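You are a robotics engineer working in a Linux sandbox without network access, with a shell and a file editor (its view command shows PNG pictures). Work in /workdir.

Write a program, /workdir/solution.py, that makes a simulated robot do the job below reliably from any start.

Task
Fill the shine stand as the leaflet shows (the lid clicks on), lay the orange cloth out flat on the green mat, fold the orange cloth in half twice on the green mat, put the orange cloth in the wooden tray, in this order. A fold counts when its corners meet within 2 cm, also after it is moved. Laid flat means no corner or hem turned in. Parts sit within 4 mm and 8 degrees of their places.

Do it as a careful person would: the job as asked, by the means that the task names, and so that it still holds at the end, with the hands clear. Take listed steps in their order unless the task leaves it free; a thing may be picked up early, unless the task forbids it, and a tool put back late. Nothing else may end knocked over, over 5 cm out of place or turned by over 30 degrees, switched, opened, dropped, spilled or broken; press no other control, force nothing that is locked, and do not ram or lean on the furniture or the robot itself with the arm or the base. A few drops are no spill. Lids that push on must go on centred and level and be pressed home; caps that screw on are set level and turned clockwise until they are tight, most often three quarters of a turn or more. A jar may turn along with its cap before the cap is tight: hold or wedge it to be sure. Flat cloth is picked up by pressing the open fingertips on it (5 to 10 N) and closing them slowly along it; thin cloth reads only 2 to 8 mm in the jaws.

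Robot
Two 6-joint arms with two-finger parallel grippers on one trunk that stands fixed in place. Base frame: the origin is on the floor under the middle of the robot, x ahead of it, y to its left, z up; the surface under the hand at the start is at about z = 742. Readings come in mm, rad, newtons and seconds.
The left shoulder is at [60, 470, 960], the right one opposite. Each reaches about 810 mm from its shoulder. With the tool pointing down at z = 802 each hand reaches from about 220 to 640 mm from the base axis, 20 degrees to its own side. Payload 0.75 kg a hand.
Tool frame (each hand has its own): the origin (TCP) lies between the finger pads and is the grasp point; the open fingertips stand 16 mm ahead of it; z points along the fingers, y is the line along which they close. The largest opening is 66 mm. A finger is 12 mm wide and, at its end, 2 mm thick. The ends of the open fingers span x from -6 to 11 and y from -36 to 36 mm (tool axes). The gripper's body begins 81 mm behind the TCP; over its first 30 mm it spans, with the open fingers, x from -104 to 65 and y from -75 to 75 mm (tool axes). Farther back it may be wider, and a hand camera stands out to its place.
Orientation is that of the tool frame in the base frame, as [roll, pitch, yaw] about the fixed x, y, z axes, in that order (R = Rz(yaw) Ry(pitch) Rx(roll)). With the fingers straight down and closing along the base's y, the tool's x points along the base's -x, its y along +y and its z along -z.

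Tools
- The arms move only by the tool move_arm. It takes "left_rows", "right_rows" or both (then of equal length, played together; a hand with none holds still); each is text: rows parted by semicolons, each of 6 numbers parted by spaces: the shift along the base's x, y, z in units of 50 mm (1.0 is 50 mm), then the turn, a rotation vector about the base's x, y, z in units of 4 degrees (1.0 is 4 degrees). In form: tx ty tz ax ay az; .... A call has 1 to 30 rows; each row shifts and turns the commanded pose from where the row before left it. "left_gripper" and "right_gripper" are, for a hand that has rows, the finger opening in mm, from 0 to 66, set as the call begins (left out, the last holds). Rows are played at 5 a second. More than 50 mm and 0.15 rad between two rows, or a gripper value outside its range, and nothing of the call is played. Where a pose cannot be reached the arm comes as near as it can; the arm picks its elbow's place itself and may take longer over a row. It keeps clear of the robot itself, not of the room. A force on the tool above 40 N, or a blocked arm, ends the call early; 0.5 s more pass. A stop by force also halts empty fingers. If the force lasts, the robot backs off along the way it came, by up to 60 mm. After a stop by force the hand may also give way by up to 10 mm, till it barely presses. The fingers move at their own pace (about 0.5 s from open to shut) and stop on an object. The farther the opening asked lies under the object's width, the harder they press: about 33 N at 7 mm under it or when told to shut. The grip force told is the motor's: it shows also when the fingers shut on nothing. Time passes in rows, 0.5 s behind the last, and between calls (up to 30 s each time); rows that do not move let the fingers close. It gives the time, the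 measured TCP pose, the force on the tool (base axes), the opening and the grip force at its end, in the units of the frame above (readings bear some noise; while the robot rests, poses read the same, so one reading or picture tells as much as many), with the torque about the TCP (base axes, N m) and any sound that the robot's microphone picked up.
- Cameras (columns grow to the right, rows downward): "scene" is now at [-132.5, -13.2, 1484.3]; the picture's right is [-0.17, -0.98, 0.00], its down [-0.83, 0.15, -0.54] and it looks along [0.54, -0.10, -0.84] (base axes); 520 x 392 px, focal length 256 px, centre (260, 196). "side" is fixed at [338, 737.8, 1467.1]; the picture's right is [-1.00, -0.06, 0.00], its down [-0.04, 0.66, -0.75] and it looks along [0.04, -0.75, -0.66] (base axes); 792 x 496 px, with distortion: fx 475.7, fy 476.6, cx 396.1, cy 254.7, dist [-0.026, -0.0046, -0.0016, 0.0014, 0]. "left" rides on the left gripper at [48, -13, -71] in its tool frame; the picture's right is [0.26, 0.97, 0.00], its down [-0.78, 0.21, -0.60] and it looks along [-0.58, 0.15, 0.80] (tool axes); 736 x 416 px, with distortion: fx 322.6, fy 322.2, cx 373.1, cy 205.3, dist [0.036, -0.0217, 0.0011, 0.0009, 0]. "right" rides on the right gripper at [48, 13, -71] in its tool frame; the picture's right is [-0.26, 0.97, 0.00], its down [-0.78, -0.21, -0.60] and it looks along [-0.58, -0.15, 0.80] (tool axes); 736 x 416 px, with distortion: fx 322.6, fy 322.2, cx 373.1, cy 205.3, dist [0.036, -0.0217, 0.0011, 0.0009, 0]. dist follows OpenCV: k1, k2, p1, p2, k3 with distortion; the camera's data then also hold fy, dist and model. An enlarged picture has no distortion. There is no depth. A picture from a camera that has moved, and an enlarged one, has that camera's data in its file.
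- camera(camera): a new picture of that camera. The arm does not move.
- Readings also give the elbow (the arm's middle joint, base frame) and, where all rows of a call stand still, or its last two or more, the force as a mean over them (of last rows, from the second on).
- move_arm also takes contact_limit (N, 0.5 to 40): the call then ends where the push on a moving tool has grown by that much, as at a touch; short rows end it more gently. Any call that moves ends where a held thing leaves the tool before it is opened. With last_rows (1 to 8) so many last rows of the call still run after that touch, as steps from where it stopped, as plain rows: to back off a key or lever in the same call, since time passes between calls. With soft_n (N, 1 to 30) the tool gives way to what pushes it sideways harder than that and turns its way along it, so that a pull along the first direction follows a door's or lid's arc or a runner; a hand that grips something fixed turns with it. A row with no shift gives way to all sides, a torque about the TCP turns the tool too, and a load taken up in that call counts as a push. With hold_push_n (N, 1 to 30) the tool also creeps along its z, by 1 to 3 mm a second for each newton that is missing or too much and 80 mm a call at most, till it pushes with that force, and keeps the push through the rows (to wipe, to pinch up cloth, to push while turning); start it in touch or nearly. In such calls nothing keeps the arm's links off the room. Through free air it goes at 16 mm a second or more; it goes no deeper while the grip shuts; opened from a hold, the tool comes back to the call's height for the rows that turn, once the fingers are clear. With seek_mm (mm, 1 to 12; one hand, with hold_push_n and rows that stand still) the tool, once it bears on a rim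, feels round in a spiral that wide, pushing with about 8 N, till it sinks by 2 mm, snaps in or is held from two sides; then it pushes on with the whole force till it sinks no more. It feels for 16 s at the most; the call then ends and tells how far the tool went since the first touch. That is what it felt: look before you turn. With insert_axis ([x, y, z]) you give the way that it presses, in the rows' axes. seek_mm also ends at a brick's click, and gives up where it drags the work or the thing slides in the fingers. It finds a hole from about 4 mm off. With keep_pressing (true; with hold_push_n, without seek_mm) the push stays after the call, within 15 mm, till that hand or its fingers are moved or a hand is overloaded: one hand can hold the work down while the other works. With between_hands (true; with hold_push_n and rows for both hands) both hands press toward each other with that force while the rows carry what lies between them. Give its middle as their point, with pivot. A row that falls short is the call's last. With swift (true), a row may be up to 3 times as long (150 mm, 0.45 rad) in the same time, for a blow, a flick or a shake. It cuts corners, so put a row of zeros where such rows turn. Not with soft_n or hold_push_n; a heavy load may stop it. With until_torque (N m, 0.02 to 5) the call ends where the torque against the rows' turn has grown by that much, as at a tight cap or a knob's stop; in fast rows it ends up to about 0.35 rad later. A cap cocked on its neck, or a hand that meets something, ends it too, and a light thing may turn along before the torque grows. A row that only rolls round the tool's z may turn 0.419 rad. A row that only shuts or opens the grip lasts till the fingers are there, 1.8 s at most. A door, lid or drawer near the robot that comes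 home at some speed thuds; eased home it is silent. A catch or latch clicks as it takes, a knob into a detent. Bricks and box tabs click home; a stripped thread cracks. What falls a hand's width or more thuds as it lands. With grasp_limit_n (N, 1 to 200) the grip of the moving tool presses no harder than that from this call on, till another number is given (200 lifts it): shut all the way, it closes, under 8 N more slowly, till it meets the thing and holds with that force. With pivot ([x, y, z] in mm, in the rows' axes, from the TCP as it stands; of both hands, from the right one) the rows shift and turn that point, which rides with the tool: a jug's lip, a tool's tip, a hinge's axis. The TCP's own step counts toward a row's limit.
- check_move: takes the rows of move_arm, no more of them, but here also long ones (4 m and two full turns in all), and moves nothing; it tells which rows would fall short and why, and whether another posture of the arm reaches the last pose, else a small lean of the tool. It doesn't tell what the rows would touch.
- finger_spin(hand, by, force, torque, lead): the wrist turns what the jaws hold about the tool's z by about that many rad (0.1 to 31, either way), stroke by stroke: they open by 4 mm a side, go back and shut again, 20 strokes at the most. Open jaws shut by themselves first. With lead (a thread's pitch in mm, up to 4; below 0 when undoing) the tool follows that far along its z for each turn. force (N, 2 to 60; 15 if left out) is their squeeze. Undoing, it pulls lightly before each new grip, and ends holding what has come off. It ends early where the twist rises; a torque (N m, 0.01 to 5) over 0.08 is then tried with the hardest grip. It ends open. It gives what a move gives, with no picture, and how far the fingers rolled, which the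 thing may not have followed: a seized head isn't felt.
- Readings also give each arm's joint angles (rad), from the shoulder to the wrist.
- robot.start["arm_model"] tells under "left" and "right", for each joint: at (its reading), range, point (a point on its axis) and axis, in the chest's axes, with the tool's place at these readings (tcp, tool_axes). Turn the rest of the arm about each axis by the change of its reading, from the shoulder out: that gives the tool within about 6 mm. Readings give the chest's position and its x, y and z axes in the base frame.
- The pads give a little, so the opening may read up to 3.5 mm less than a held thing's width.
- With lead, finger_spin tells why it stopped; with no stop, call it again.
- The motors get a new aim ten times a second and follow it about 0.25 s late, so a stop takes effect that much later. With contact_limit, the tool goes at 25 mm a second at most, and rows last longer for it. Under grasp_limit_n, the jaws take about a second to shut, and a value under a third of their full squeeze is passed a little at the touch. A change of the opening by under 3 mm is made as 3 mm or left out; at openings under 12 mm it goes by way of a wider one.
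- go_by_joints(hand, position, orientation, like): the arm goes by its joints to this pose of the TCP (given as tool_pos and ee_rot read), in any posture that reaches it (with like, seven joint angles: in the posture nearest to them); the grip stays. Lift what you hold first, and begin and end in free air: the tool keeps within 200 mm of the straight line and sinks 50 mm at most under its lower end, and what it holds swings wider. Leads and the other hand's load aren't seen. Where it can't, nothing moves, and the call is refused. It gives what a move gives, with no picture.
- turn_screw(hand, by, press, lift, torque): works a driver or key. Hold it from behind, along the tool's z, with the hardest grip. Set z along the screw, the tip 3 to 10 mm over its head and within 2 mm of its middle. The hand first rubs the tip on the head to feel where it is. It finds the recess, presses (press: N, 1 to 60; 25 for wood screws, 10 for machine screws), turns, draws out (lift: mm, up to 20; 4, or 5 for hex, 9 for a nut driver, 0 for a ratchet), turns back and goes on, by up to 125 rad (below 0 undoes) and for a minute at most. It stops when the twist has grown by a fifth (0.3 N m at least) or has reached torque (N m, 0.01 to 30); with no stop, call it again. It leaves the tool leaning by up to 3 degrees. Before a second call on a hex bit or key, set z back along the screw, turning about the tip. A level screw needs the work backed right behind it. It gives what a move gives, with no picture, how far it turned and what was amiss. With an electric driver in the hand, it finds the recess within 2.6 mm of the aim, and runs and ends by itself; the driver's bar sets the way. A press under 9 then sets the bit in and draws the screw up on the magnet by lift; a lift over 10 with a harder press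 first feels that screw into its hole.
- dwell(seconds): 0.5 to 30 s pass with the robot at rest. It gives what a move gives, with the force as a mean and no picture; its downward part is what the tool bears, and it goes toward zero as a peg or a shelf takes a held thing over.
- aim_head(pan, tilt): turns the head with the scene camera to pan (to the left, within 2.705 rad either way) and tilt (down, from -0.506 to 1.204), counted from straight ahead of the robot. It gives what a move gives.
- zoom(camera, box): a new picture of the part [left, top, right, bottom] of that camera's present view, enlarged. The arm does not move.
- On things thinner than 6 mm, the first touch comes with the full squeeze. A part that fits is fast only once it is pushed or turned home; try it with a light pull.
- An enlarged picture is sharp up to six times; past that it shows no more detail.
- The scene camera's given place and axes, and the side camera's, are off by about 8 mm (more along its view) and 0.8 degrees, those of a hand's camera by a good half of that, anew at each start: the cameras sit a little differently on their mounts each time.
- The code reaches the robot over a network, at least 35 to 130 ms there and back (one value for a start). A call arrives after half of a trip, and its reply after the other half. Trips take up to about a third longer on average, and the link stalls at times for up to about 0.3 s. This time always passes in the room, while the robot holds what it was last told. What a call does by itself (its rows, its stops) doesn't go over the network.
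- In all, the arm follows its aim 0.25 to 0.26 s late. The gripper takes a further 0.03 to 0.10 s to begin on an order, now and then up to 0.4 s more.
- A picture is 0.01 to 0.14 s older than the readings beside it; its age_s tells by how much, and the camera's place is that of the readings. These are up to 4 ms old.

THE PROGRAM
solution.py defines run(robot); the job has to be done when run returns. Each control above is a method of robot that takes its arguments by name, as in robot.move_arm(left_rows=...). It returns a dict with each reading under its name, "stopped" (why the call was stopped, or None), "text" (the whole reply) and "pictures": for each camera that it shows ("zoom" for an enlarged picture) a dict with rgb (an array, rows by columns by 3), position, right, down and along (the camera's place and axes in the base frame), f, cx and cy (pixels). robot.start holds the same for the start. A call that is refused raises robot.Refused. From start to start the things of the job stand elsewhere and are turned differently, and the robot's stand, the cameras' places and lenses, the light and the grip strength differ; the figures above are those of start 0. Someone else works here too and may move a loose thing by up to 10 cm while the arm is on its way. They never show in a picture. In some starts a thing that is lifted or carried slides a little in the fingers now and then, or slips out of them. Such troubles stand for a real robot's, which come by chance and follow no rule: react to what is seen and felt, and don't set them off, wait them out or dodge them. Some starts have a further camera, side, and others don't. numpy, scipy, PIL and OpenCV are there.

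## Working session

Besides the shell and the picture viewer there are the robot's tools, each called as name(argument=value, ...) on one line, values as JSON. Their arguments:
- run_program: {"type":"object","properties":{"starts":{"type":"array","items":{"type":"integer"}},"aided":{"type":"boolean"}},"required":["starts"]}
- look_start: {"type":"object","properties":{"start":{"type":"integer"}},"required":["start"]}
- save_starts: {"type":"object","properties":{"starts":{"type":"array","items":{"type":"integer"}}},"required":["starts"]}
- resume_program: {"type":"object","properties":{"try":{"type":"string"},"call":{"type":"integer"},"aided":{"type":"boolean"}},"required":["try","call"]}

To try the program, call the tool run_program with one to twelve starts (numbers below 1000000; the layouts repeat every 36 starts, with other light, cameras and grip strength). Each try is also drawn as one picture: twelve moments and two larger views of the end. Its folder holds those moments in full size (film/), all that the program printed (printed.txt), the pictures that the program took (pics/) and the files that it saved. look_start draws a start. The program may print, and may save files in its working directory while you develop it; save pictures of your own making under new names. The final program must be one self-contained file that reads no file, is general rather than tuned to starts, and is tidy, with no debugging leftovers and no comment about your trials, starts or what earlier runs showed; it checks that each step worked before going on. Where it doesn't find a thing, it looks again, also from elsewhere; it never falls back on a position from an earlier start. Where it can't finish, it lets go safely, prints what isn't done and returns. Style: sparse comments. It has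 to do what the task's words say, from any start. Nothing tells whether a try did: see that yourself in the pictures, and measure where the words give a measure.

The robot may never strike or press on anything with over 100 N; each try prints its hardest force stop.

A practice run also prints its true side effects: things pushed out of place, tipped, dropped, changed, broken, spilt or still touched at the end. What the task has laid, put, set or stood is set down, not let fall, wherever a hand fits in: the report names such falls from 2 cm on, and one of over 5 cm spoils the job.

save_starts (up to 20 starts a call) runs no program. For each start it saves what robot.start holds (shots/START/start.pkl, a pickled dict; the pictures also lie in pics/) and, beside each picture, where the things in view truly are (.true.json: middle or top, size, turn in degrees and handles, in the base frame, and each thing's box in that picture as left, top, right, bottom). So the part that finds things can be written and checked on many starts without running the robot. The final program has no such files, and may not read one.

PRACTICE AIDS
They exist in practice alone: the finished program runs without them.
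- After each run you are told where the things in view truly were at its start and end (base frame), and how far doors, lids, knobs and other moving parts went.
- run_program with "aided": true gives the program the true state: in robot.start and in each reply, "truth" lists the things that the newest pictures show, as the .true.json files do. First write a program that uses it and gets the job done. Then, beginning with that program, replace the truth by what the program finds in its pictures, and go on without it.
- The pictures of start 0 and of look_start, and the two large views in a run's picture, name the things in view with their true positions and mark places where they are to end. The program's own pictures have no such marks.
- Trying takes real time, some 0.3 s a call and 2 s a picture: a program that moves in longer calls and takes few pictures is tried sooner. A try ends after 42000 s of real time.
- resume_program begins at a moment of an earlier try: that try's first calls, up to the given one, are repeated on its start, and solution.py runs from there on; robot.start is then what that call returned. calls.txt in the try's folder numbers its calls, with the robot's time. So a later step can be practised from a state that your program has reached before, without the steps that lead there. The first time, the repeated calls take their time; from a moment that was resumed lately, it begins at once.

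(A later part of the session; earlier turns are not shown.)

View /workdir/tmp/v.png

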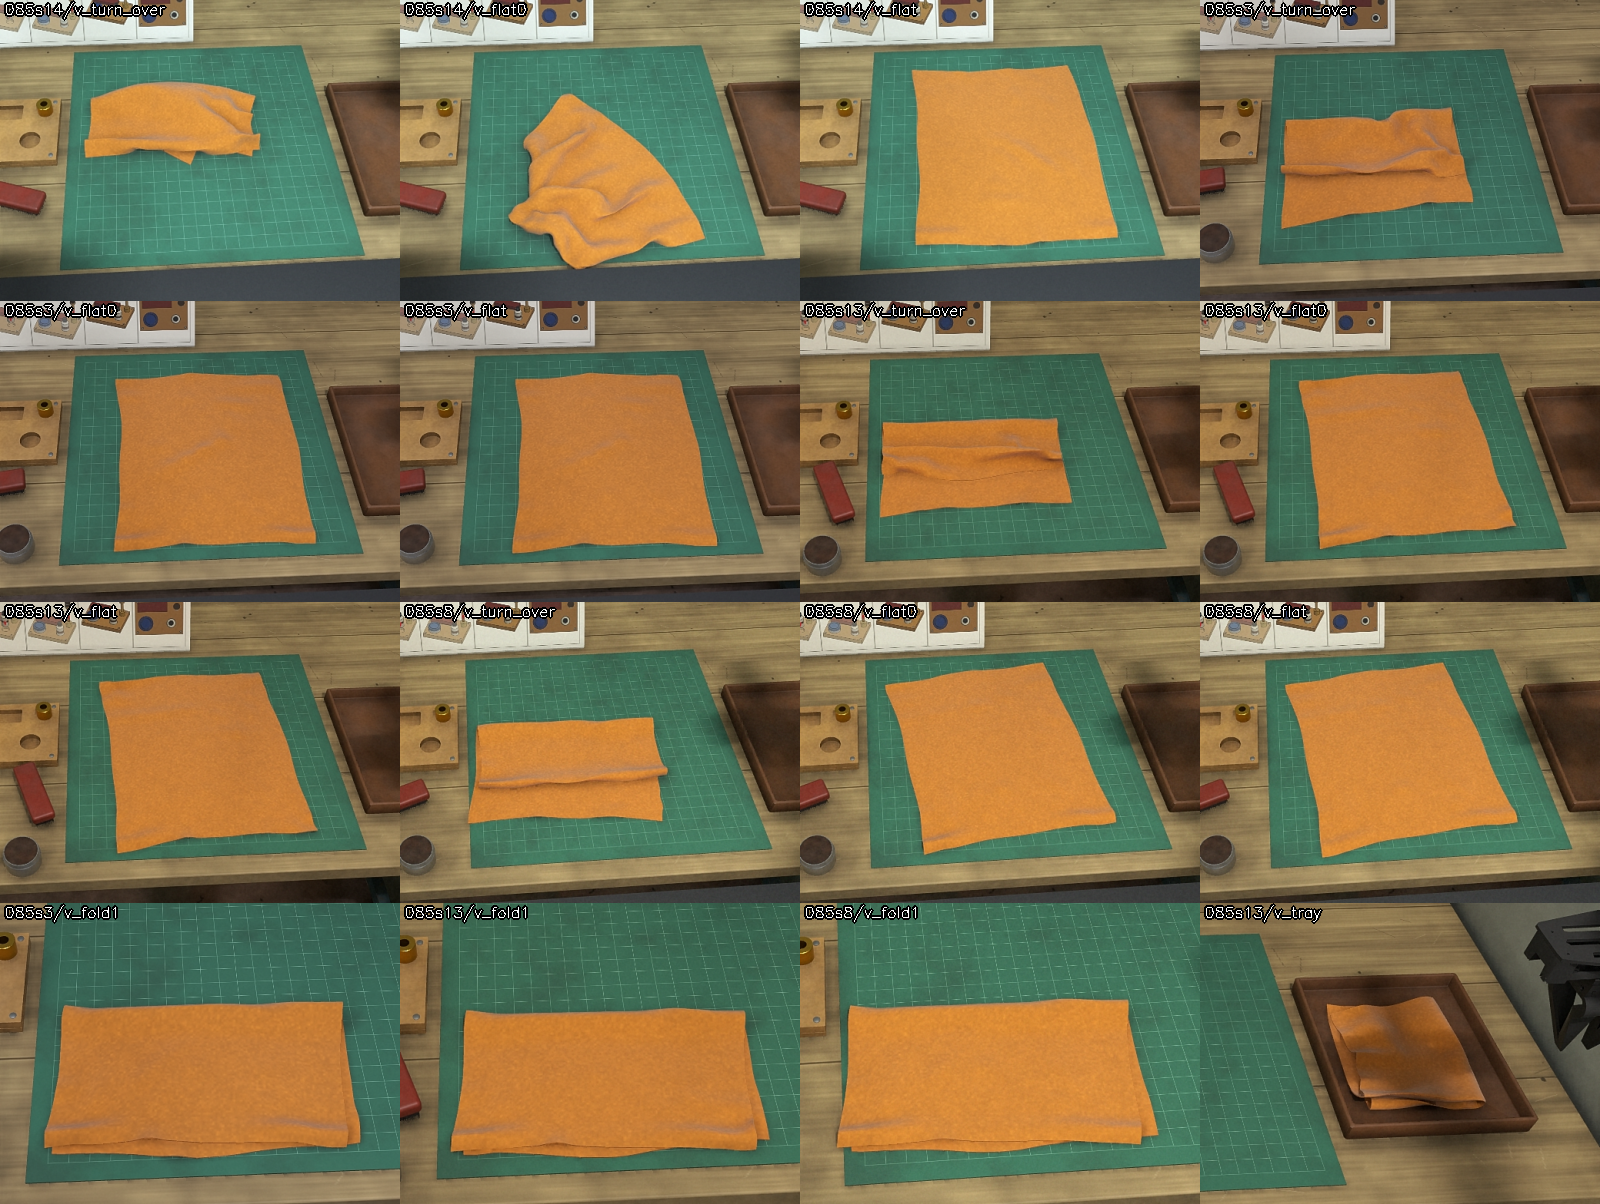

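```bash
cd /workdir; wc -l src/*.py; cat src/cloth.py
```

```text
   228 src/calib.py
    53 src/clear.py
   534 src/cloth.py
   193 src/clothvis.py
   521 src/core.py
   143 src/devlib.py
   322 src/fill.py
    36 src/main.py
    44 src/pair.py
   190 src/things.py
  2264 total
from devlib import *
from calib import *
from clothvis import *
from things import *
from pair import *

# ---------------------------------------------------------------- handling the cloth

BITE, INSET = 36.0, 16.0  # how much cloth a pinch takes up, and how far from a corner it is made
HALF_FOLDED = np.array([148, 88, 0])  # half the sides of the cloth when it is folded once
HOLDING = 0.8  # least jaw reading with cloth between the fingers
SCOOP = 42.0  # the least slope at which the hand clears the mat
SKEW = 20.0  # degrees by which the left hand points past a fold, to keep its body off the stand
END_INSET = 32.0  # how far from the cloth's end the left hand takes the first fold
P = {}  # DEV


class Mishap(Trouble):
    """Something that a new attempt may put right."""


class Miss(Mishap):
    """A mishap that leaves the cloth's folds as they were."""


def hem_frame(a, b):
    """The frame between two points, with a on its +y side."""
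    return Pose(at_height((a + b) / 2, MAT_Z), rot_z(heading(a - b) - np.pi / 2))


def touching(arm, tip, yaw):
    axes = arm.easy_tool(tip + FINGERTIP[2] * UP, yaw).R
    return Pose(tip - axes @ FINGERTIP + 6 * abs(axes[2, 0]) * UP, axes)


def scooping(frame, spot, roll=0.0, opening=0.0, slope=SCOOP, yaw=0.0):
    """The hand pointing along the frame's y and down, with its lower fingertip at spot."""
    roll, slope, yaw = np.radians([roll, slope, yaw])
    axes = frame.R @ rot_z(yaw) @ rot([-np.pi / 2 - slope, 0, 0]) @ rot_z(np.pi + roll)
    return Pose(frame.apply(spot) - axes @ (FINGERTIP - [0, np.sign(axes[2, 1]) * opening / 2, 0]), axes)


class Hem:
    """An edge of the cloth between the two hands; the x of its frames points into the cloth."""

    def __init__(self, rig, span):
        self.rig, self.span = rig, span

    def at(self, frame, x, z, roll=0.0, wider=0.0):
        half = (self.span + wider) / 2
        return hands_at(self.rig.arms, frame, [[x, half, z], [x, -half, z]], np.radians(roll))

    def go(self, *stations, **options):
        go(self.rig, *stations, **options)

    def carry(self, frame, *places, **options):
        carry(self.rig, *(self.at(frame, *place) for place in places), **options)

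    def release(self, frame):
        self.carry(frame, (28, 16.5, 35), step=8)
        self.go(self.at(frame, 28, 16.5, 35), grip=44)
        self.go({arm: arm.aim.shifted(-35 * arm.aim.R[:, 2]) for arm in self.rig.arms}, step=12)
        self.leave(frame, 40)

    def leave(self, frame, x):
        self.go(self.at(frame, x, 70), self.at(frame, x, 150, wider=40), step=25)
        self.rig.park()


def go(rig, *stations, **options):
    for arm, pose in (place for station in stations for place in station.items()):
        if clearance(pose, rig.obstacles, hand_points(40)) < -3:
            raise Mishap("something is in the way of the %s hand" % arm.side)
    if not rig.move({arm: [station[arm] for station in stations] for arm in stations[0]}, **options):
        raise Mishap("a move was cut short")


def carry(rig, *stations, **options):
    go(rig, *stations, **options)
    if min(arm.opening for arm in stations[0]) < HOLDING:
        raise Mishap("the cloth slipped out of the fingers")


def raised(station, height):
    return {arm: arm.eased(pose.shifted(height * UP), 9) for arm, pose in station.items()}


def let_go(rig):
    """Lowers any cloth that is held, opens the hands and takes them clear."""
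    holding = [arm for arm in rig.arms if HOLDING < arm.opening < 13]
    if holding:
        room = min(arm.aim.apply(hand_points(40))[:, 2].min() for arm in holding) - MAT_Z
        rig.move({arm: [arm.eased(arm.aim.shifted(min(26 - room, 0) * UP))] for arm in holding}, step=15)
        rig.move({arm: [arm.aim] for arm in holding}, grip=40)
    for arm in rig.arms:
        if arm.aim.p[2] < MAT_Z + 160:
            back = arm.aim.shifted(-40 * arm.aim.R[:, 2])
            rig.move({arm: [arm.eased(back), arm.eased(back.shifted(100 * UP))]}, step=15)
    rig.park()


class Folding:
    def __init__(self, rig, mat):
        self.rig, self.mat = rig, mat
        self.left, self.right = rig.arms
        # Where the cloth lies for its second fold: within reach of both hands.
        self.crosswise = Pose([524, mat.p[1] + 10 + 0.15 * (mat.p[0] - 495), MAT_Z])
        self.tray, self.faces_tray = None, False
        self.leeway = 0.0  # for small flaws that outlast turning the cloth over
        self.overhang = 0.0  # of the first fold's upper right corner, which hides the lower one

    def see(self, point=None, radius=330, height=2):
        return see_cloth(self.rig, self.mat, point, radius, height)

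    def press(self, shape, station, force):
        """Sets the fingertips on the cloth, unless it has been moved."""
        rig = self.rig
        go(rig, raised(station, 16))
        rig.settle(raised(station, 14), 1.5, 3)
        if shape and not shape.still_in(rig.head_view(shape.centre, 260), self.mat):
            raise Miss("the cloth was moved")
        go(rig, station, step=5, free=False)
        go(rig, station, rows=2, push=-force * UP)

    def pinch(self, shape, station, force=7.0, lift=33):
        self.press(shape, station, force)
        go(self.rig, station, rows=2, push=-force * UP, grip=0, grasp_limit_n=200)
        st(self.rig, 'shut', *station)  # DEV
        try:
            carry(self.rig, raised(station, lift), step=15)
        except Mishap:
            raise Miss("the pinch missed")
        finally: st(self.rig, 'lift', *station)  # DEV

    def scoop(self, arm, fold, slope, depth, back=0):
        """Slips a finger under the pinned cloth's fold and grips its faces; the fold's y points into the cloth."""
        rig = self.rig

        def at(x, y, z):
            return {arm: scooping(fold, [x, y, z], 180 * (arm is self.left), 26, slope, SKEW * (arm is self.left))}

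        go(rig, at(0, -10, 12), grip=26)
        rig.settle(at(0, -10, 9), 1.5, 2)
        go(rig, at(0, -7, 1.5), rows=2, free=False)
        self.dev(arm.side[0] + '0', fold, arm)  # DEV
        # Moving to and fro, the finger slides under the fold instead of pushing it along.
        strokes = [*zip((12, -12) * 4 + (0,), np.linspace(-4, depth, 9)), (0, depth), (0, depth - back)]
        go(rig, *(at(x, y, 1.5 + max(y, 0) / 20) for x, y in strokes), step=12, rest=1, free=False)
        self.dev(arm.side[0] + '1', fold, arm); snap(rig, 'h' + arm.side[0], fold.p, 90)  # DEV
        go(rig, {arm: arm.aim}, rows=2, grip=0, grasp_limit_n=200, free=False)
        self.dev(arm.side[0] + '2', fold, arm); snap(rig, 'g' + arm.side[0], fold.p, 90); st(rig, 'shut', arm)  # DEV
        if arm.opening < HOLDING:
            raise Miss("the fold was not caught")

    def attempt(self, step, shape):
        for _ in range(3):
            try:
                return step(shape)
            except Miss as miss:
                print("Trying again:", miss)
                log('SAY', step.__name__, miss)  # DEV
                let_go(self.rig)
                shape = self.see()
        return step(shape)

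    def take_corners(self, shape):
        """Pinches the two corners of the nearest short hem."""
        corners = [corner for corner in shape.corners if corner.angle < 2.2 and corner.bluntness < 8]
        pairs = [(a, b) for a in corners for b in corners if 230 < (b.index - a.index) % len(shape.edge) < 335
                 and norm(a.p - b.p) > 170 and unit(a.p - b.p)[1] > 0.35]
        if not pairs:
            raise Miss("no two corners of the cloth are in sight")
        pair = min(pairs, key=lambda pair: pair[0].p[0] + pair[1].p[0] - pair[0].p[1] + pair[1].p[1])
        grips = {}
        for arm, corner, side in zip(self.rig.arms, pair, (1, -1)):
            frame = Pose(corner.p, rot_z(corner.inward + side * np.pi / 4))
            twist = wrap(frame.yaw) + side * np.pi / 2 - arm.outward(corner.p)
            grips[arm] = max((hand_at(arm, frame @ Pose([BITE / 2 - 2, -side * INSET, 0], rot_z(turn)), 1.5 * UP, side)
                              for turn in np.clip(twist + np.arange(5) * 0.15, -2.9, 2.9) - twist),
                             key=lambda grip: min(clearance(grip, self.rig.obstacles, hand_points(40)), 12))
        go(self.rig, raised(grips, 110), grip=BITE + 4)
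        self.pinch(shape, grips)
        return hem_frame(pair[0].p, pair[1].p), Hem(self.rig, CLOTH_WIDTH - 2 * INSET - 4)

    def over_hem(self, shape, x, opening):
        """Brings the hands over the near corners, x from the hem; returns the hem's frame and the hem."""
        left, right = (corner.p for corner in shape.extremes()[:2])
        frame, hem = hem_frame(left, right), Hem(self.rig, norm(left - right) - 2 * INSET)
        hem.go(hem.at(frame, x, 150, wider=60), hem.at(frame, x, 70, wider=10), grip=opening)
        return frame, hem

    def take_top_layer(self, shape):
        """Pinches the upper corners of the folded cloth, with all four fingers on that layer."""
        frame, hem = self.over_hem(shape, 29, BITE + 4)
        frame, hem.span = frame @ Pose([0, -4, 0]), hem.span - 8
        self.pinch(shape, hem.at(frame, 29, 3))
        return frame, hem

    def spread(self, shape):
        """Lifts the cloth by two corners and lays it down from the far end."""
        mat = self.mat
        _, hem = self.take_corners(shape)
        remote = np.interp(norm((mat.p - self.left.shoulder)[:2]), [720, 790], [0, 1])
        frame = mat @ Pose([max(-217 + 17 * remote, 250 - mat.p[0]), -8, 0], rot_z(0.13 * remote))
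        start = frame @ Pose([0, 12 - 8 * remote, 0])
        aside = start.local(self.left.shoulder) - [0, hem.span / 2, 0]
        far = min(425 - 10 * remote, mat.p[0] + 205 - frame.p[0], aside[0] + np.sqrt(790 ** 2 - aside[1] ** 2))
        hem.carry(start, (170, 200), (230, 350), (far, 346), step=30, rest=7)
        hem.go(hem.at(start, far, 329), hem.at(start, min(far - 60, 340), 282), hem.at(frame, 100, 70), step=25)
        hem.carry(frame, (62, 40, 35), step=18)
        hem.release(frame @ Pose([10, 0, 0]))
        return self.see()

    def smooth(self, shape):
        """Stretches the creases out of the near corners by opening the fingers on them."""
        frame, hem = self.over_hem(shape, 21, 31)
        self.press(shape, hem.at(frame, 21, 1.5), 6)
        hem.go(hem.at(frame, 18, 1.5), rows=2, push=-6 * UP, grip=42)
        hem.leave(frame, 18)
        return self.see()

    def flatten(self, shape):
        for _ in range(2):
            if shape.area > 0.92 * CLOTH_WIDTH * CLOTH_LENGTH:
                shape = self.smooth(shape)
                if shape.is_flat(self.leeway):
                    return shape
        raise Mishap("the cloth does not lie flat")

    def lay_free_hem(self, frame, hem):
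        """Lifts the cloth and lays its hanging half down in front; returns where that hem lies."""
        hem.span -= 5
        hem.carry(frame, (110, 170), (130, 300), (120, 352), step=30)
        place = Pose([max(360, self.mat.p[0] - 140), min(-60, self.mat.p[1] + 50), MAT_Z], self.mat.R)
        hang, half = CLOTH_LENGTH - BITE, CLOTH_LENGTH / 2
        hem.carry(place, (-85, hang + 40), step=30, rest=5)
        # The hanging hem is brushed along the mat, so that it cannot tuck under.
        hem.carry(place, (-85, hang + 24), (33, hang - 25), (half + 8, hang - half + 12), step=25, rest=2)
        return place

    def turn_over(self, shape):
        """Opens the cloth out so that its other hem comes to lie in front."""
        if shape.is_doubled() and np.diff(shape.box()[1]) < 0:
            shape = self.turn_back(shape)
        frame, hem = self.take_top_layer(shape) if shape.is_doubled() else self.take_corners(shape)
        place = self.lay_free_hem(frame, hem)
        hem.carry(place, (130, 90), (92, 22), step=18)
        hem.go(hem.at(place, 92, 22), grip=44)
        hem.leave(place, 92)
        return self.see()

    def fold_once(self, shape):
        """Lifts the near hem, lays the far one down in front, and brings the near one back onto it."""
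        if not shape.is_flat(self.leeway):
            shape = self.flatten(shape)
        frame, hem = self.over_hem(shape, BITE / 2 - 2, BITE + 4)
        self.pinch(shape, hem.at(frame, BITE / 2 - 2, 1.5))
        place = self.lay_free_hem(frame, hem)
        laid = self.see(place.p, 200)
        ends = [laid.corner_toward(place, (-1, side)).p for side in (1, -1)]
        note(self, 'lay1', laid, place, ends)  # DEV
        slant = shape.slant()
        frame = hem_frame(*ends) @ Pose([-4, -9.5 * slant, 0], rot_z(0.023 * slant))
        hem.carry(frame, (120, 108), (79, 76, 17), (50, 44, 35), step=18)
        hem.release(frame)
        shape = self.see(place.apply([60, 0, 0]), 210, 4)
        gaps = np.subtract([corner.p for corner in shape.extremes()[:2]], ends) @ frame.R
        log('gaps', slant, I(gaps[:, :2]))  # DEV
        self.overhang = np.clip(2.5 - gaps[1, 0], -2.5, 14)
        if max(norm(gaps).max() - 22, -11 - gaps[int(slant > 0), 0]) > self.leeway or not shape.is_folded_once():
            note(self, 'bad1', shape, self.mat)  # DEV
            raise Mishap("the corners of the first fold do not meet")
        return shape

    def swing(self, shape, start, goal):
        """Slides the folded cloth from pose to pose under two fingertips; its hems are on their -y side."""
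        rig = self.rig

        def on(part):
            frame = start.moved(part * start.twist_to(goal))
            reach, (x, y, _) = np.abs(frame.R) @ HALF_FOLDED, frame.p
            if part:
                frame = Pose([max(x, 295 + reach[0]), min(y, self.mat.p[1] + 222 - reach[1]), MAT_Z], frame.R)
            return {arm: touching(arm, frame.apply(spot), frame.yaw + np.pi / 4)
                    for arm, spot in zip(rig.arms, ((-122, 7, 3), (97, 2, 3)))}

        go(rig, raised(on(0), 120), grip=0)
        self.press(shape, on(0), 6)
        go(rig, *map(on, np.linspace(0, 1, 25)[1:]), push=-6 * UP, rest=1)
        go(rig, raised(on(1), 20), raised(on(1), 120), step=20)
        rig.park()
        turned = self.see(goal.p, 230, 3)
        box, sides = turned.box()
        if sides.argmax() != np.abs(goal.R[:, 0]).argmax() or abs(box.yaw) > 0.25:
            raise Mishap("the cloth did not turn")
        return turned

    def turn(self, shape):
        """Turns the folded cloth till its hems lie to the right."""
        left, right = (corner.p for corner in shape.extremes()[:2])
        return self.swing(shape, Pose(left, rot_z(heading(right - left))) @ Pose(HALF_FOLDED), self.crosswise)

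    def turn_back(self, shape):
        goal = Pose([self.mat.p[0] - 70, min(-60, self.mat.p[1] + 50), MAT_Z], rot_z(-np.pi / 2))
        return self.swing(shape, shape.box()[0], goal)

    def dev(self, name, frame, arm=None):  # DEV
        arm = arm or self.right; view = hand_view(self.rig, arm); cv2.imwrite('v_%s.png' % name, view.rgb[..., ::-1]); keep(name, view, frame, true_corners(self), arm.pose)  # DEV
        log('TR', name, I(frame.local(true_corners(self))), 'tip', I(frame.local(arm.pose.apply(FINGERTIP))), 'lag', I(arm.aim.twist_to(arm.pose)[:3]), 'F', I(arm.force), [round(a.opening, 1) for a in self.rig.arms])  # DEV

    def pinching(self, frame, spot, tilt, roll=0.0):
        skew, roll, tilt = np.radians([SKEW, roll, tilt])
        return hand_at(self.left, frame @ Pose(spot, rot_z(skew)), np.zeros(3), 0, roll, tilt)

    def take_end(self, shape):
        """Lifts the near end by its fold, slips a finger under it and follows the edge to the corners."""
        rig, left, right = self.rig, self.left, self.right
        spine, near, far, _ = (corner.p for corner in shape.extremes())
        laid = Pose(near, rot_z(heading(far - near)))
        x = laid.local(spine)[0] + END_INSET
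        fold = Pose(shape.edge_at(laid, x), laid.R @ rot_z(np.pi))
        span = laid.local(fold.p)[1] - 19
        pin = {right: scooping(laid, [x, span - 40, 3], slope=44)}
        if not rig.jump_near(right, scooping(laid, [x, 60, 90], slope=38), True):
            raise Miss("the wrist did not turn")
        go(rig, {left: self.pinching(laid, [x, span, 120], 25), **raised(pin, 50)}, grip={left: 26, right: 0})
        self.press(shape, pin, 8)
        self.scoop(left, fold, np.interp(norm((fold.p - left.shoulder)[:2]), [660, 700], [56, 50]), 21, 9)
        span += 7
        carry(rig, {left: self.pinching(laid, [x, span - 16, 24], 40)}, step=8)
        self.dev('t0', laid)  # DEV
        go(rig, raised(pin, 15), {right: scooping(laid, [x, 55, 33], slope=44)}, step=12)
        top = laid.apply([x, span - 12, 52])
        carry(rig, {left: self.pinching(laid, laid.local(top), 42, 6)}, step=5)
        corner = Pose(self.see(near + [0, 50, 0], 130).corner_toward(laid, (-1, -1)).p, laid.R)
        x, y, _ = corner.local(top)
        snap(rig, 'up', near + [0, 50, 0], 130); log('TR up', I(corner.local(true_corners(self))), 'span', round(y), I(laid.local(corner.p)))  # DEV
        for entry, depth in ((20, 29), (10, 35), (26, 41)):
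            held = self.trace(corner, x, y + 24, y - entry, depth)
            if held:
                return (corner, y + 24, *held)
            way_out = [{right: scooping(corner, spot, 0, 40, 40)} for spot in ((28, 18, 6), (28, -35, 12))]
            go(rig, *way_out, grip=40, step=10)
            carry(rig, {left: self.pinching(corner, [x, y, 52], 42, 6)}, step=10)
        raise Mishap("the corners could not be taken together")

    def trace(self, corner, held_x, span, y, depth):
        """Follows the lifted edge to its corners and grips them; returns how far they stand out of the grip."""
        rig, left, right = self.rig, self.left, self.right
        x = 0.7 * (held_x - END_INSET)

        def tracing(x, y, z, yaw=-66, slope=38, roll=50):
            return scooping(corner, [x, y, z], roll, 66, slope, yaw)

        go(rig, {right: tracing(-14, 10, 40, -45, 34, 5)}, {right: tracing(x - 20, y - 16, 22)}, grip=66, step=15)
        rig.settle({right: tracing(x - 16, y, 8)}, 2, 2)
        go(rig, {right: tracing(x + 32, y - 6, 8)}, step=8)
        self.dev('t1', corner); snap(rig, 'in', corner.p + [0, 70, 0], 130)  # DEV
        last = (28, depth, 6)
        go(rig, {left: self.pinching(corner, [held_x, span - 14, 44], 30, -5),
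                 right: tracing(38, depth + 5, 7, -55, 36, 0)}, step=5)
        self.dev('t2', corner)  # DEV
        go(rig, {left: self.pinching(corner, [held_x, span - 10, 34], 24, -12),
                 right: tracing(*last, 0, 40, 0)}, rows=12)
        self.dev('t3', corner)  # DEV
        go(rig, {right: scooping(corner, last, 0, 34, 40)}, rows=2, grip=0, grasp_limit_n=200)
        held = self.see(corner.p, 110, 21)
        ray = held.view.pose.p - at_height(held.corner_toward(corner, (-1, -1)).p, MAT_Z + 21)
        eye, ray = right.pose.local(held.view.pose.p), ray @ right.pose.R
        aside, _, deep = (eye - ray * eye[1] / ray[1] - FINGERTIP) * [1, 1, -1]
        true = (right.pose.local(true_corners(self))[[0, 3]] - FINGERTIP) * [1, 1, -1]  # DEV
        log('TR held', I([aside, deep]), I(true), round(right.opening, 1)); note(self, 'held', held, corner)  # DEV
        if right.opening > 2.05 and aside + deep < 75 and deep > 8:
            return min(aside, 5 + 0.72 * aside), min(deep, 38)
        return None

    def fold_again(self, shape):
        """Turns the near half over onto the far one, like a page."""
        rig, left, right = self.rig, self.left, self.right
        if norm(shape.centre - self.crosswise.p) > 30:
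            shape = self.swing(shape, shape.box()[0], self.crosswise)
        corner, span, aside, deep = self.take_end(shape)

        def both(frame, x, z, roll, spine=None):
            edge = rot_y(np.radians(roll))[:, 0]
            ahead = np.clip(frame.local(spine.p)[0] - 26, -30, 35) if spine else 0
            spot = 9 * edge + [x + ahead, span - deep - 10 * edge[0] ** 2, z]
            # The left wrist cannot roll as far as the right one.
            slope = np.interp(roll, [0, 30, 55, 90, 126, 144, 162, 172], [62, 41, 28, 20, 37, 53, 65, 70])
            angles = 180 - min(roll, 45 + roll / 2), 0, slope, 180 + SKEW * (roll == 0)
            return {left: left.unwound(left.eased(scooping(frame, spot, *angles), 13)),
                    right: scooping(frame, [x, 0, z], roll, 0, SCOOP - 31 * edge[2] ** 2)}

        # The right wrist can roll right over only once it is bent forward again.
        lifted = both(corner @ Pose([0, 24, 0]), 20, 50, 0)
        lifted[right] = lifted[right].shifted(10 * corner.R[:, 1])
        carry(rig, {**lifted, right: right.straightened(lifted[right], -0.2)}, rows=12, free=False)
        if not rig.jump(right, right.straightened(lifted[right], 0.2)):
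            raise Mishap("the wrist did not turn")
        snap(rig, 'sw1', corner.p + [0, 70, 0], 130); st(rig, 'sw1'); log('TR sw1', I(corner.local(true_corners(self))))  # DEV
        carry(rig, lifted, rows=12, free=False)
        start = Pose([max(self.mat.p[0] - 260, 264), corner.p[1] + 20, MAT_Z], corner.R)
        carry(rig, both(start, 55, 80, 30), both(start, 0, 105, 55), step=12, rest=1)
        laid = self.see(start.apply([170, 60, 0]), 170, 3)
        goal, spine = (Pose(far_corner(laid.edge, corner, side), corner.R) for side in (-1, 1))
        note(self, 'apex', laid, goal); g0, s0 = goal, spine  # DEV
        offset, radius = Pose([-13.5 - 0.4 * aside, 20.5 + 0.3 * deep + 0.6 * self.overhang, 0]), 150 - aside
        arc = [(-radius * (1 + 0.96 * np.cos(angle)), 0.88 * radius * np.sin(angle) + 8, np.degrees(angle))
               for angle in np.linspace(0.4, 0.9, 6) * np.pi]
        carry(rig, *(both(goal @ offset, *point, spine) for point in arc), step=15, rest=2)
        # The lower half is drawn along a little.
        goal = corner_under_hand(rig, right, self.mat, goal @ Pose([-19, -6, 0]))
        spine = corner_under_hand(rig, left, self.mat, spine @ Pose([4, -4, 0]))
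        log('TR drift', I(g0.local(goal.p)[:2]), I(g0.local([s0.p, spine.p])[:, :2])); snap(rig, 'lowh', goal.apply([-60, 70, 0]), 150); log('TR low', I(goal.local(true_corners(self)))); self.place = goal  # DEV
        place = goal @ offset
        carry(rig, both(place, -3, 20, 172, spine), step=8)
        go(rig, {left: left.aim}, grip=22)
        way_out = -24 * left.aim.R[:, 2], [-20, 14, 110]
        go(rig, *({left: left.unwound(left.aim.shifted(shift))} for shift in way_out), step=12)
        rig.park(left)
        rig.settle({right: scooping(place, [0, 0, 14], 175)}, 1.0, 3)
        self.dev('set', goal)  # DEV
        go(rig, {right: scooping(place, [0, 0, 14], 175, 14)}, grip=14)
        go(rig, {right: scooping(place, [0, -deep - 16, 16], 175, 14)}, step=6)
        self.dev('out', goal)  # DEV
        go(rig, {right: right.aim.shifted(110 * UP)})
        rig.park()
        shape = self.see(goal.apply([-75, 85, 0]), 170, 6)
        log('is_folded2', I(shape.box()[1]), round(shape.area / shape.box()[1].prod(), 2), int(shape.creases(25)), int(shape.creases(35)), I(goal.local(shape.extremes()[2].p)))  # DEV
        if not shape.is_folded_twice():
            note(self, 'bad2', shape, self.mat)  # DEV
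            raise Trouble("the corners of the second fold do not meet")
        return shape

    def fold(self):
        """Lays the cloth flat and folds it twice, starting afresh where a step goes wrong."""
        steps = [self.turn_over, self.spread, self.flatten, self.fold_once, self.turn, self.fold_again]
        step = None
        for round_ in range(5):
            self.leeway = 6.0 * (round_ >= 2)
            try:
                shape = self.see()
                if step == self.fold_again and shape.is_folded_twice():
                    return
                afresh = round_ in (2, 4) or round_ > 0 and shape.is_doubled()
                for step in steps[0 if afresh else 1:]:
                    if P.get('fail') == step.__name__: P['fail'] = None; raise Mishap('forced')  # DEV
                    shape = self.attempt(step, shape)
                    report(self, step.__name__, shape)  # DEV
                return
            except Mishap as mishap:
                print("Laying the cloth out again:", mishap)
                log('SAY', step.__name__, mishap)  # DEV
                let_go(self.rig)
        raise Trouble("the cloth could not be folded neatly")

    def find_tray(self):
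        """Where the tray stands now; its frame is turned least from the base's axes."""
        middle = self.mat.apply([0, -350, 0])
        for view, radius in zip(outlooks(self.rig, middle, 260), (260, 420, 420)):
            fits = [TRAY.refine([view], self.tray)] if self.tray else []
            pose, support = max(fits + [TRAY.search(view, middle, (radius, radius))], key=lambda fit: fit[1])
            log('tray', round(support, 2), pose and self.mat.local(pose.p))  # DEV
            if support > TRAY.enough:
                self.tray = pose
                return Pose(at_height(pose.p, MAT_Z), rot_z(wrap(pose.yaw, np.pi / 2)))
        raise Mishap("the wooden tray was not found")

    def slide(self, shape, start, goal):
        """Slides the folded cloth from pose to pose under the open fingers."""
        rig, right = self.rig, self.right

        def on(part):
            return {right: hand_at(right, start.moved(part * start.twist_to(goal)), [-10, 0, 5], -1)}

        go(rig, raised(on(0), 120), grip=60)
        self.press(shape, on(0), 7)
        go(rig, *map(on, np.linspace(0, 1, 21)[1:]), push=-7 * UP, rest=1)
        go(rig, raised(on(1), 20), raised(on(1), 120), step=20)
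        rig.park()

    def face_tray(self, shape):
        """Turns the folded cloth till its last fold faces the tray."""
        tray = self.find_tray()
        goal = Pose([np.clip(tray.p[0], 410, 460), min(-45, self.mat.p[1] + 120), MAT_Z], self.mat.R @ rot_z(np.pi / 2))
        self.slide(shape, shape.box()[0] @ Pose(np.zeros(3), rot_z(np.pi / 2 * self.faces_tray)), goal)
        self.faces_tray = True
        return self.see(goal.p, 170, 6)

    def stow(self, shape):
        """Pins the folded cloth, slips a finger under its last fold, and draws it into the tray by that."""
        rig, left, right = self.rig, self.left, self.right
        tray, box = self.find_tray(), shape.box()[0]
        spine = Pose(shape.edge_at(box @ Pose(np.zeros(3), rot_z(np.pi)), 0), box.R)

        def at(frame, y, z, slope, opening=0.0):
            return {right: scooping(frame, [0, y, z], 0, opening, slope)}

        pin = {left: touching(left, spine.apply([0, 64, 6]), left.outward(spine.p) + 1.2)}
        go(rig, {**raised(pin, 110), **at(spine, -30, 110, 50, 26)}, grip={left: 0, right: 26})
        self.press(shape, pin, 8)
        self.scoop(right, spine, 38, 19)
        go(rig, raised(pin, 20), raised(pin, 120), step=20)
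        rig.park(left)
        carry(rig, at(spine, 10, 30, 45), at(tray, 160, 50, 55), step=12)
        tray = self.find_tray()
        carry(rig, at(tray, 80, 50, 60), at(tray, 0, 36, 68), step=12)
        snap(rig, 'h2', tray.apply([0, 80, 0]), 150); log('TR tow', spread(true_corners(self), 2), I(tray.local(true_corners(self))))  # DEV
        carry(rig, at(tray, -42, 20, 74), at(tray, -50, 9, 75), step=8)
        go(rig, at(tray, -62, 9, 75, 22), grip=22)
        go(rig, at(tray, -74, 32, 82, 22), at(tray, -60, 130, 90), step=15)
        rig.park()
        return tray

    def put_away(self):
        for _ in range(3):
            try:
                shape = self.attempt(self.face_tray, self.see(None, 280, 6))
                report(self, 'face', shape)  # DEV
                tray = self.attempt(self.stow, shape)
            except Mishap as mishap:
                print("Trying again:", mishap)
                log('SAY stow', mishap)  # DEV
                let_go(self.rig)
                continue
            for _ in range(3):
                stowed = see_cloth_in_tray(self.rig, tray, shape)
                if stowed is None or box_distance(tray.local(stowed.centre), TRAY.half, 0) > -45:
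                    break
                report(self, 'stow', stowed); log('in tray', round(box_distance(tray.local(stowed.edge), TRAY.half, 0).max()), I(stowed.box()[1]))  # DEV
                if box_distance(tray.local(stowed.edge), TRAY.half, 0).max() < -2:
                    return
                self.slide(None, *(Pose(p + 6 * UP, tray.R @ rot_z(np.pi / 2)) for p in (stowed.centre, tray.p)))
        raise Trouble("the cloth does not lie in the tray")
```

```bash
cd /workdir; cat src/main.py; cat dev/full_cloth.py; cat dev/full.py
```

```text
from fill import *
from cloth import *

# ---------------------------------------------------------------- the job

def get_ready(rig):
    """Finds the mat and calibrates the cameras and the hands on it."""
    for arm in rig.arms:
        rig.jump(arm, arm.home)
    mat = find_mat(rig)
    calibrate_hands(rig, mat)
    rig.park()
    return recentre(rig, mat)


def run(robot):
    robot = Proxy(robot)  # DEV
    rig = Rig(robot)
    to_do = ["fill the shine stand", "lay the cloth flat and fold it twice", "put the cloth in the tray"]
    try:
        mat = get_ready(rig)
        TM.append(np.array(robot.truth['green mat']['top'])); side_init(rig)  # DEV
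        filling = Filling(rig, mat)
        filling.fill()
        to_do.pop(0)
        rig.obstacles = filling.solids()[1:]
        folding = Folding(rig, mat)
        folding.fold()
        to_do.pop(0)
        folding.put_away()
        print("The job is done.")
        log('DONE')  # DEV
    except (Trouble, robot.Refused) as trouble:
        print("Stopped: %s. Not done: %s." % (trouble, "; ".join(to_do)))
        log('TROUBLE', trouble)  # DEV
        let_go(rig)
import sys; sys.path.insert(0,'/workdir/src')
from cloth import *
V={}
def run(robot):
    P.update(V.get(start_no(),{}))
    try:
        rig,mat=begin(robot); virtual_stand(mat); rig.obstacles=VS; f=Folding(rig,mat); f.fold(); f.put_away(); log('DONE')
    except Trouble as e: log('TROUBLE',e); let_go(rig)
    away(rig)
import sys; sys.path.insert(0,'/workdir/src')
from main import run
```

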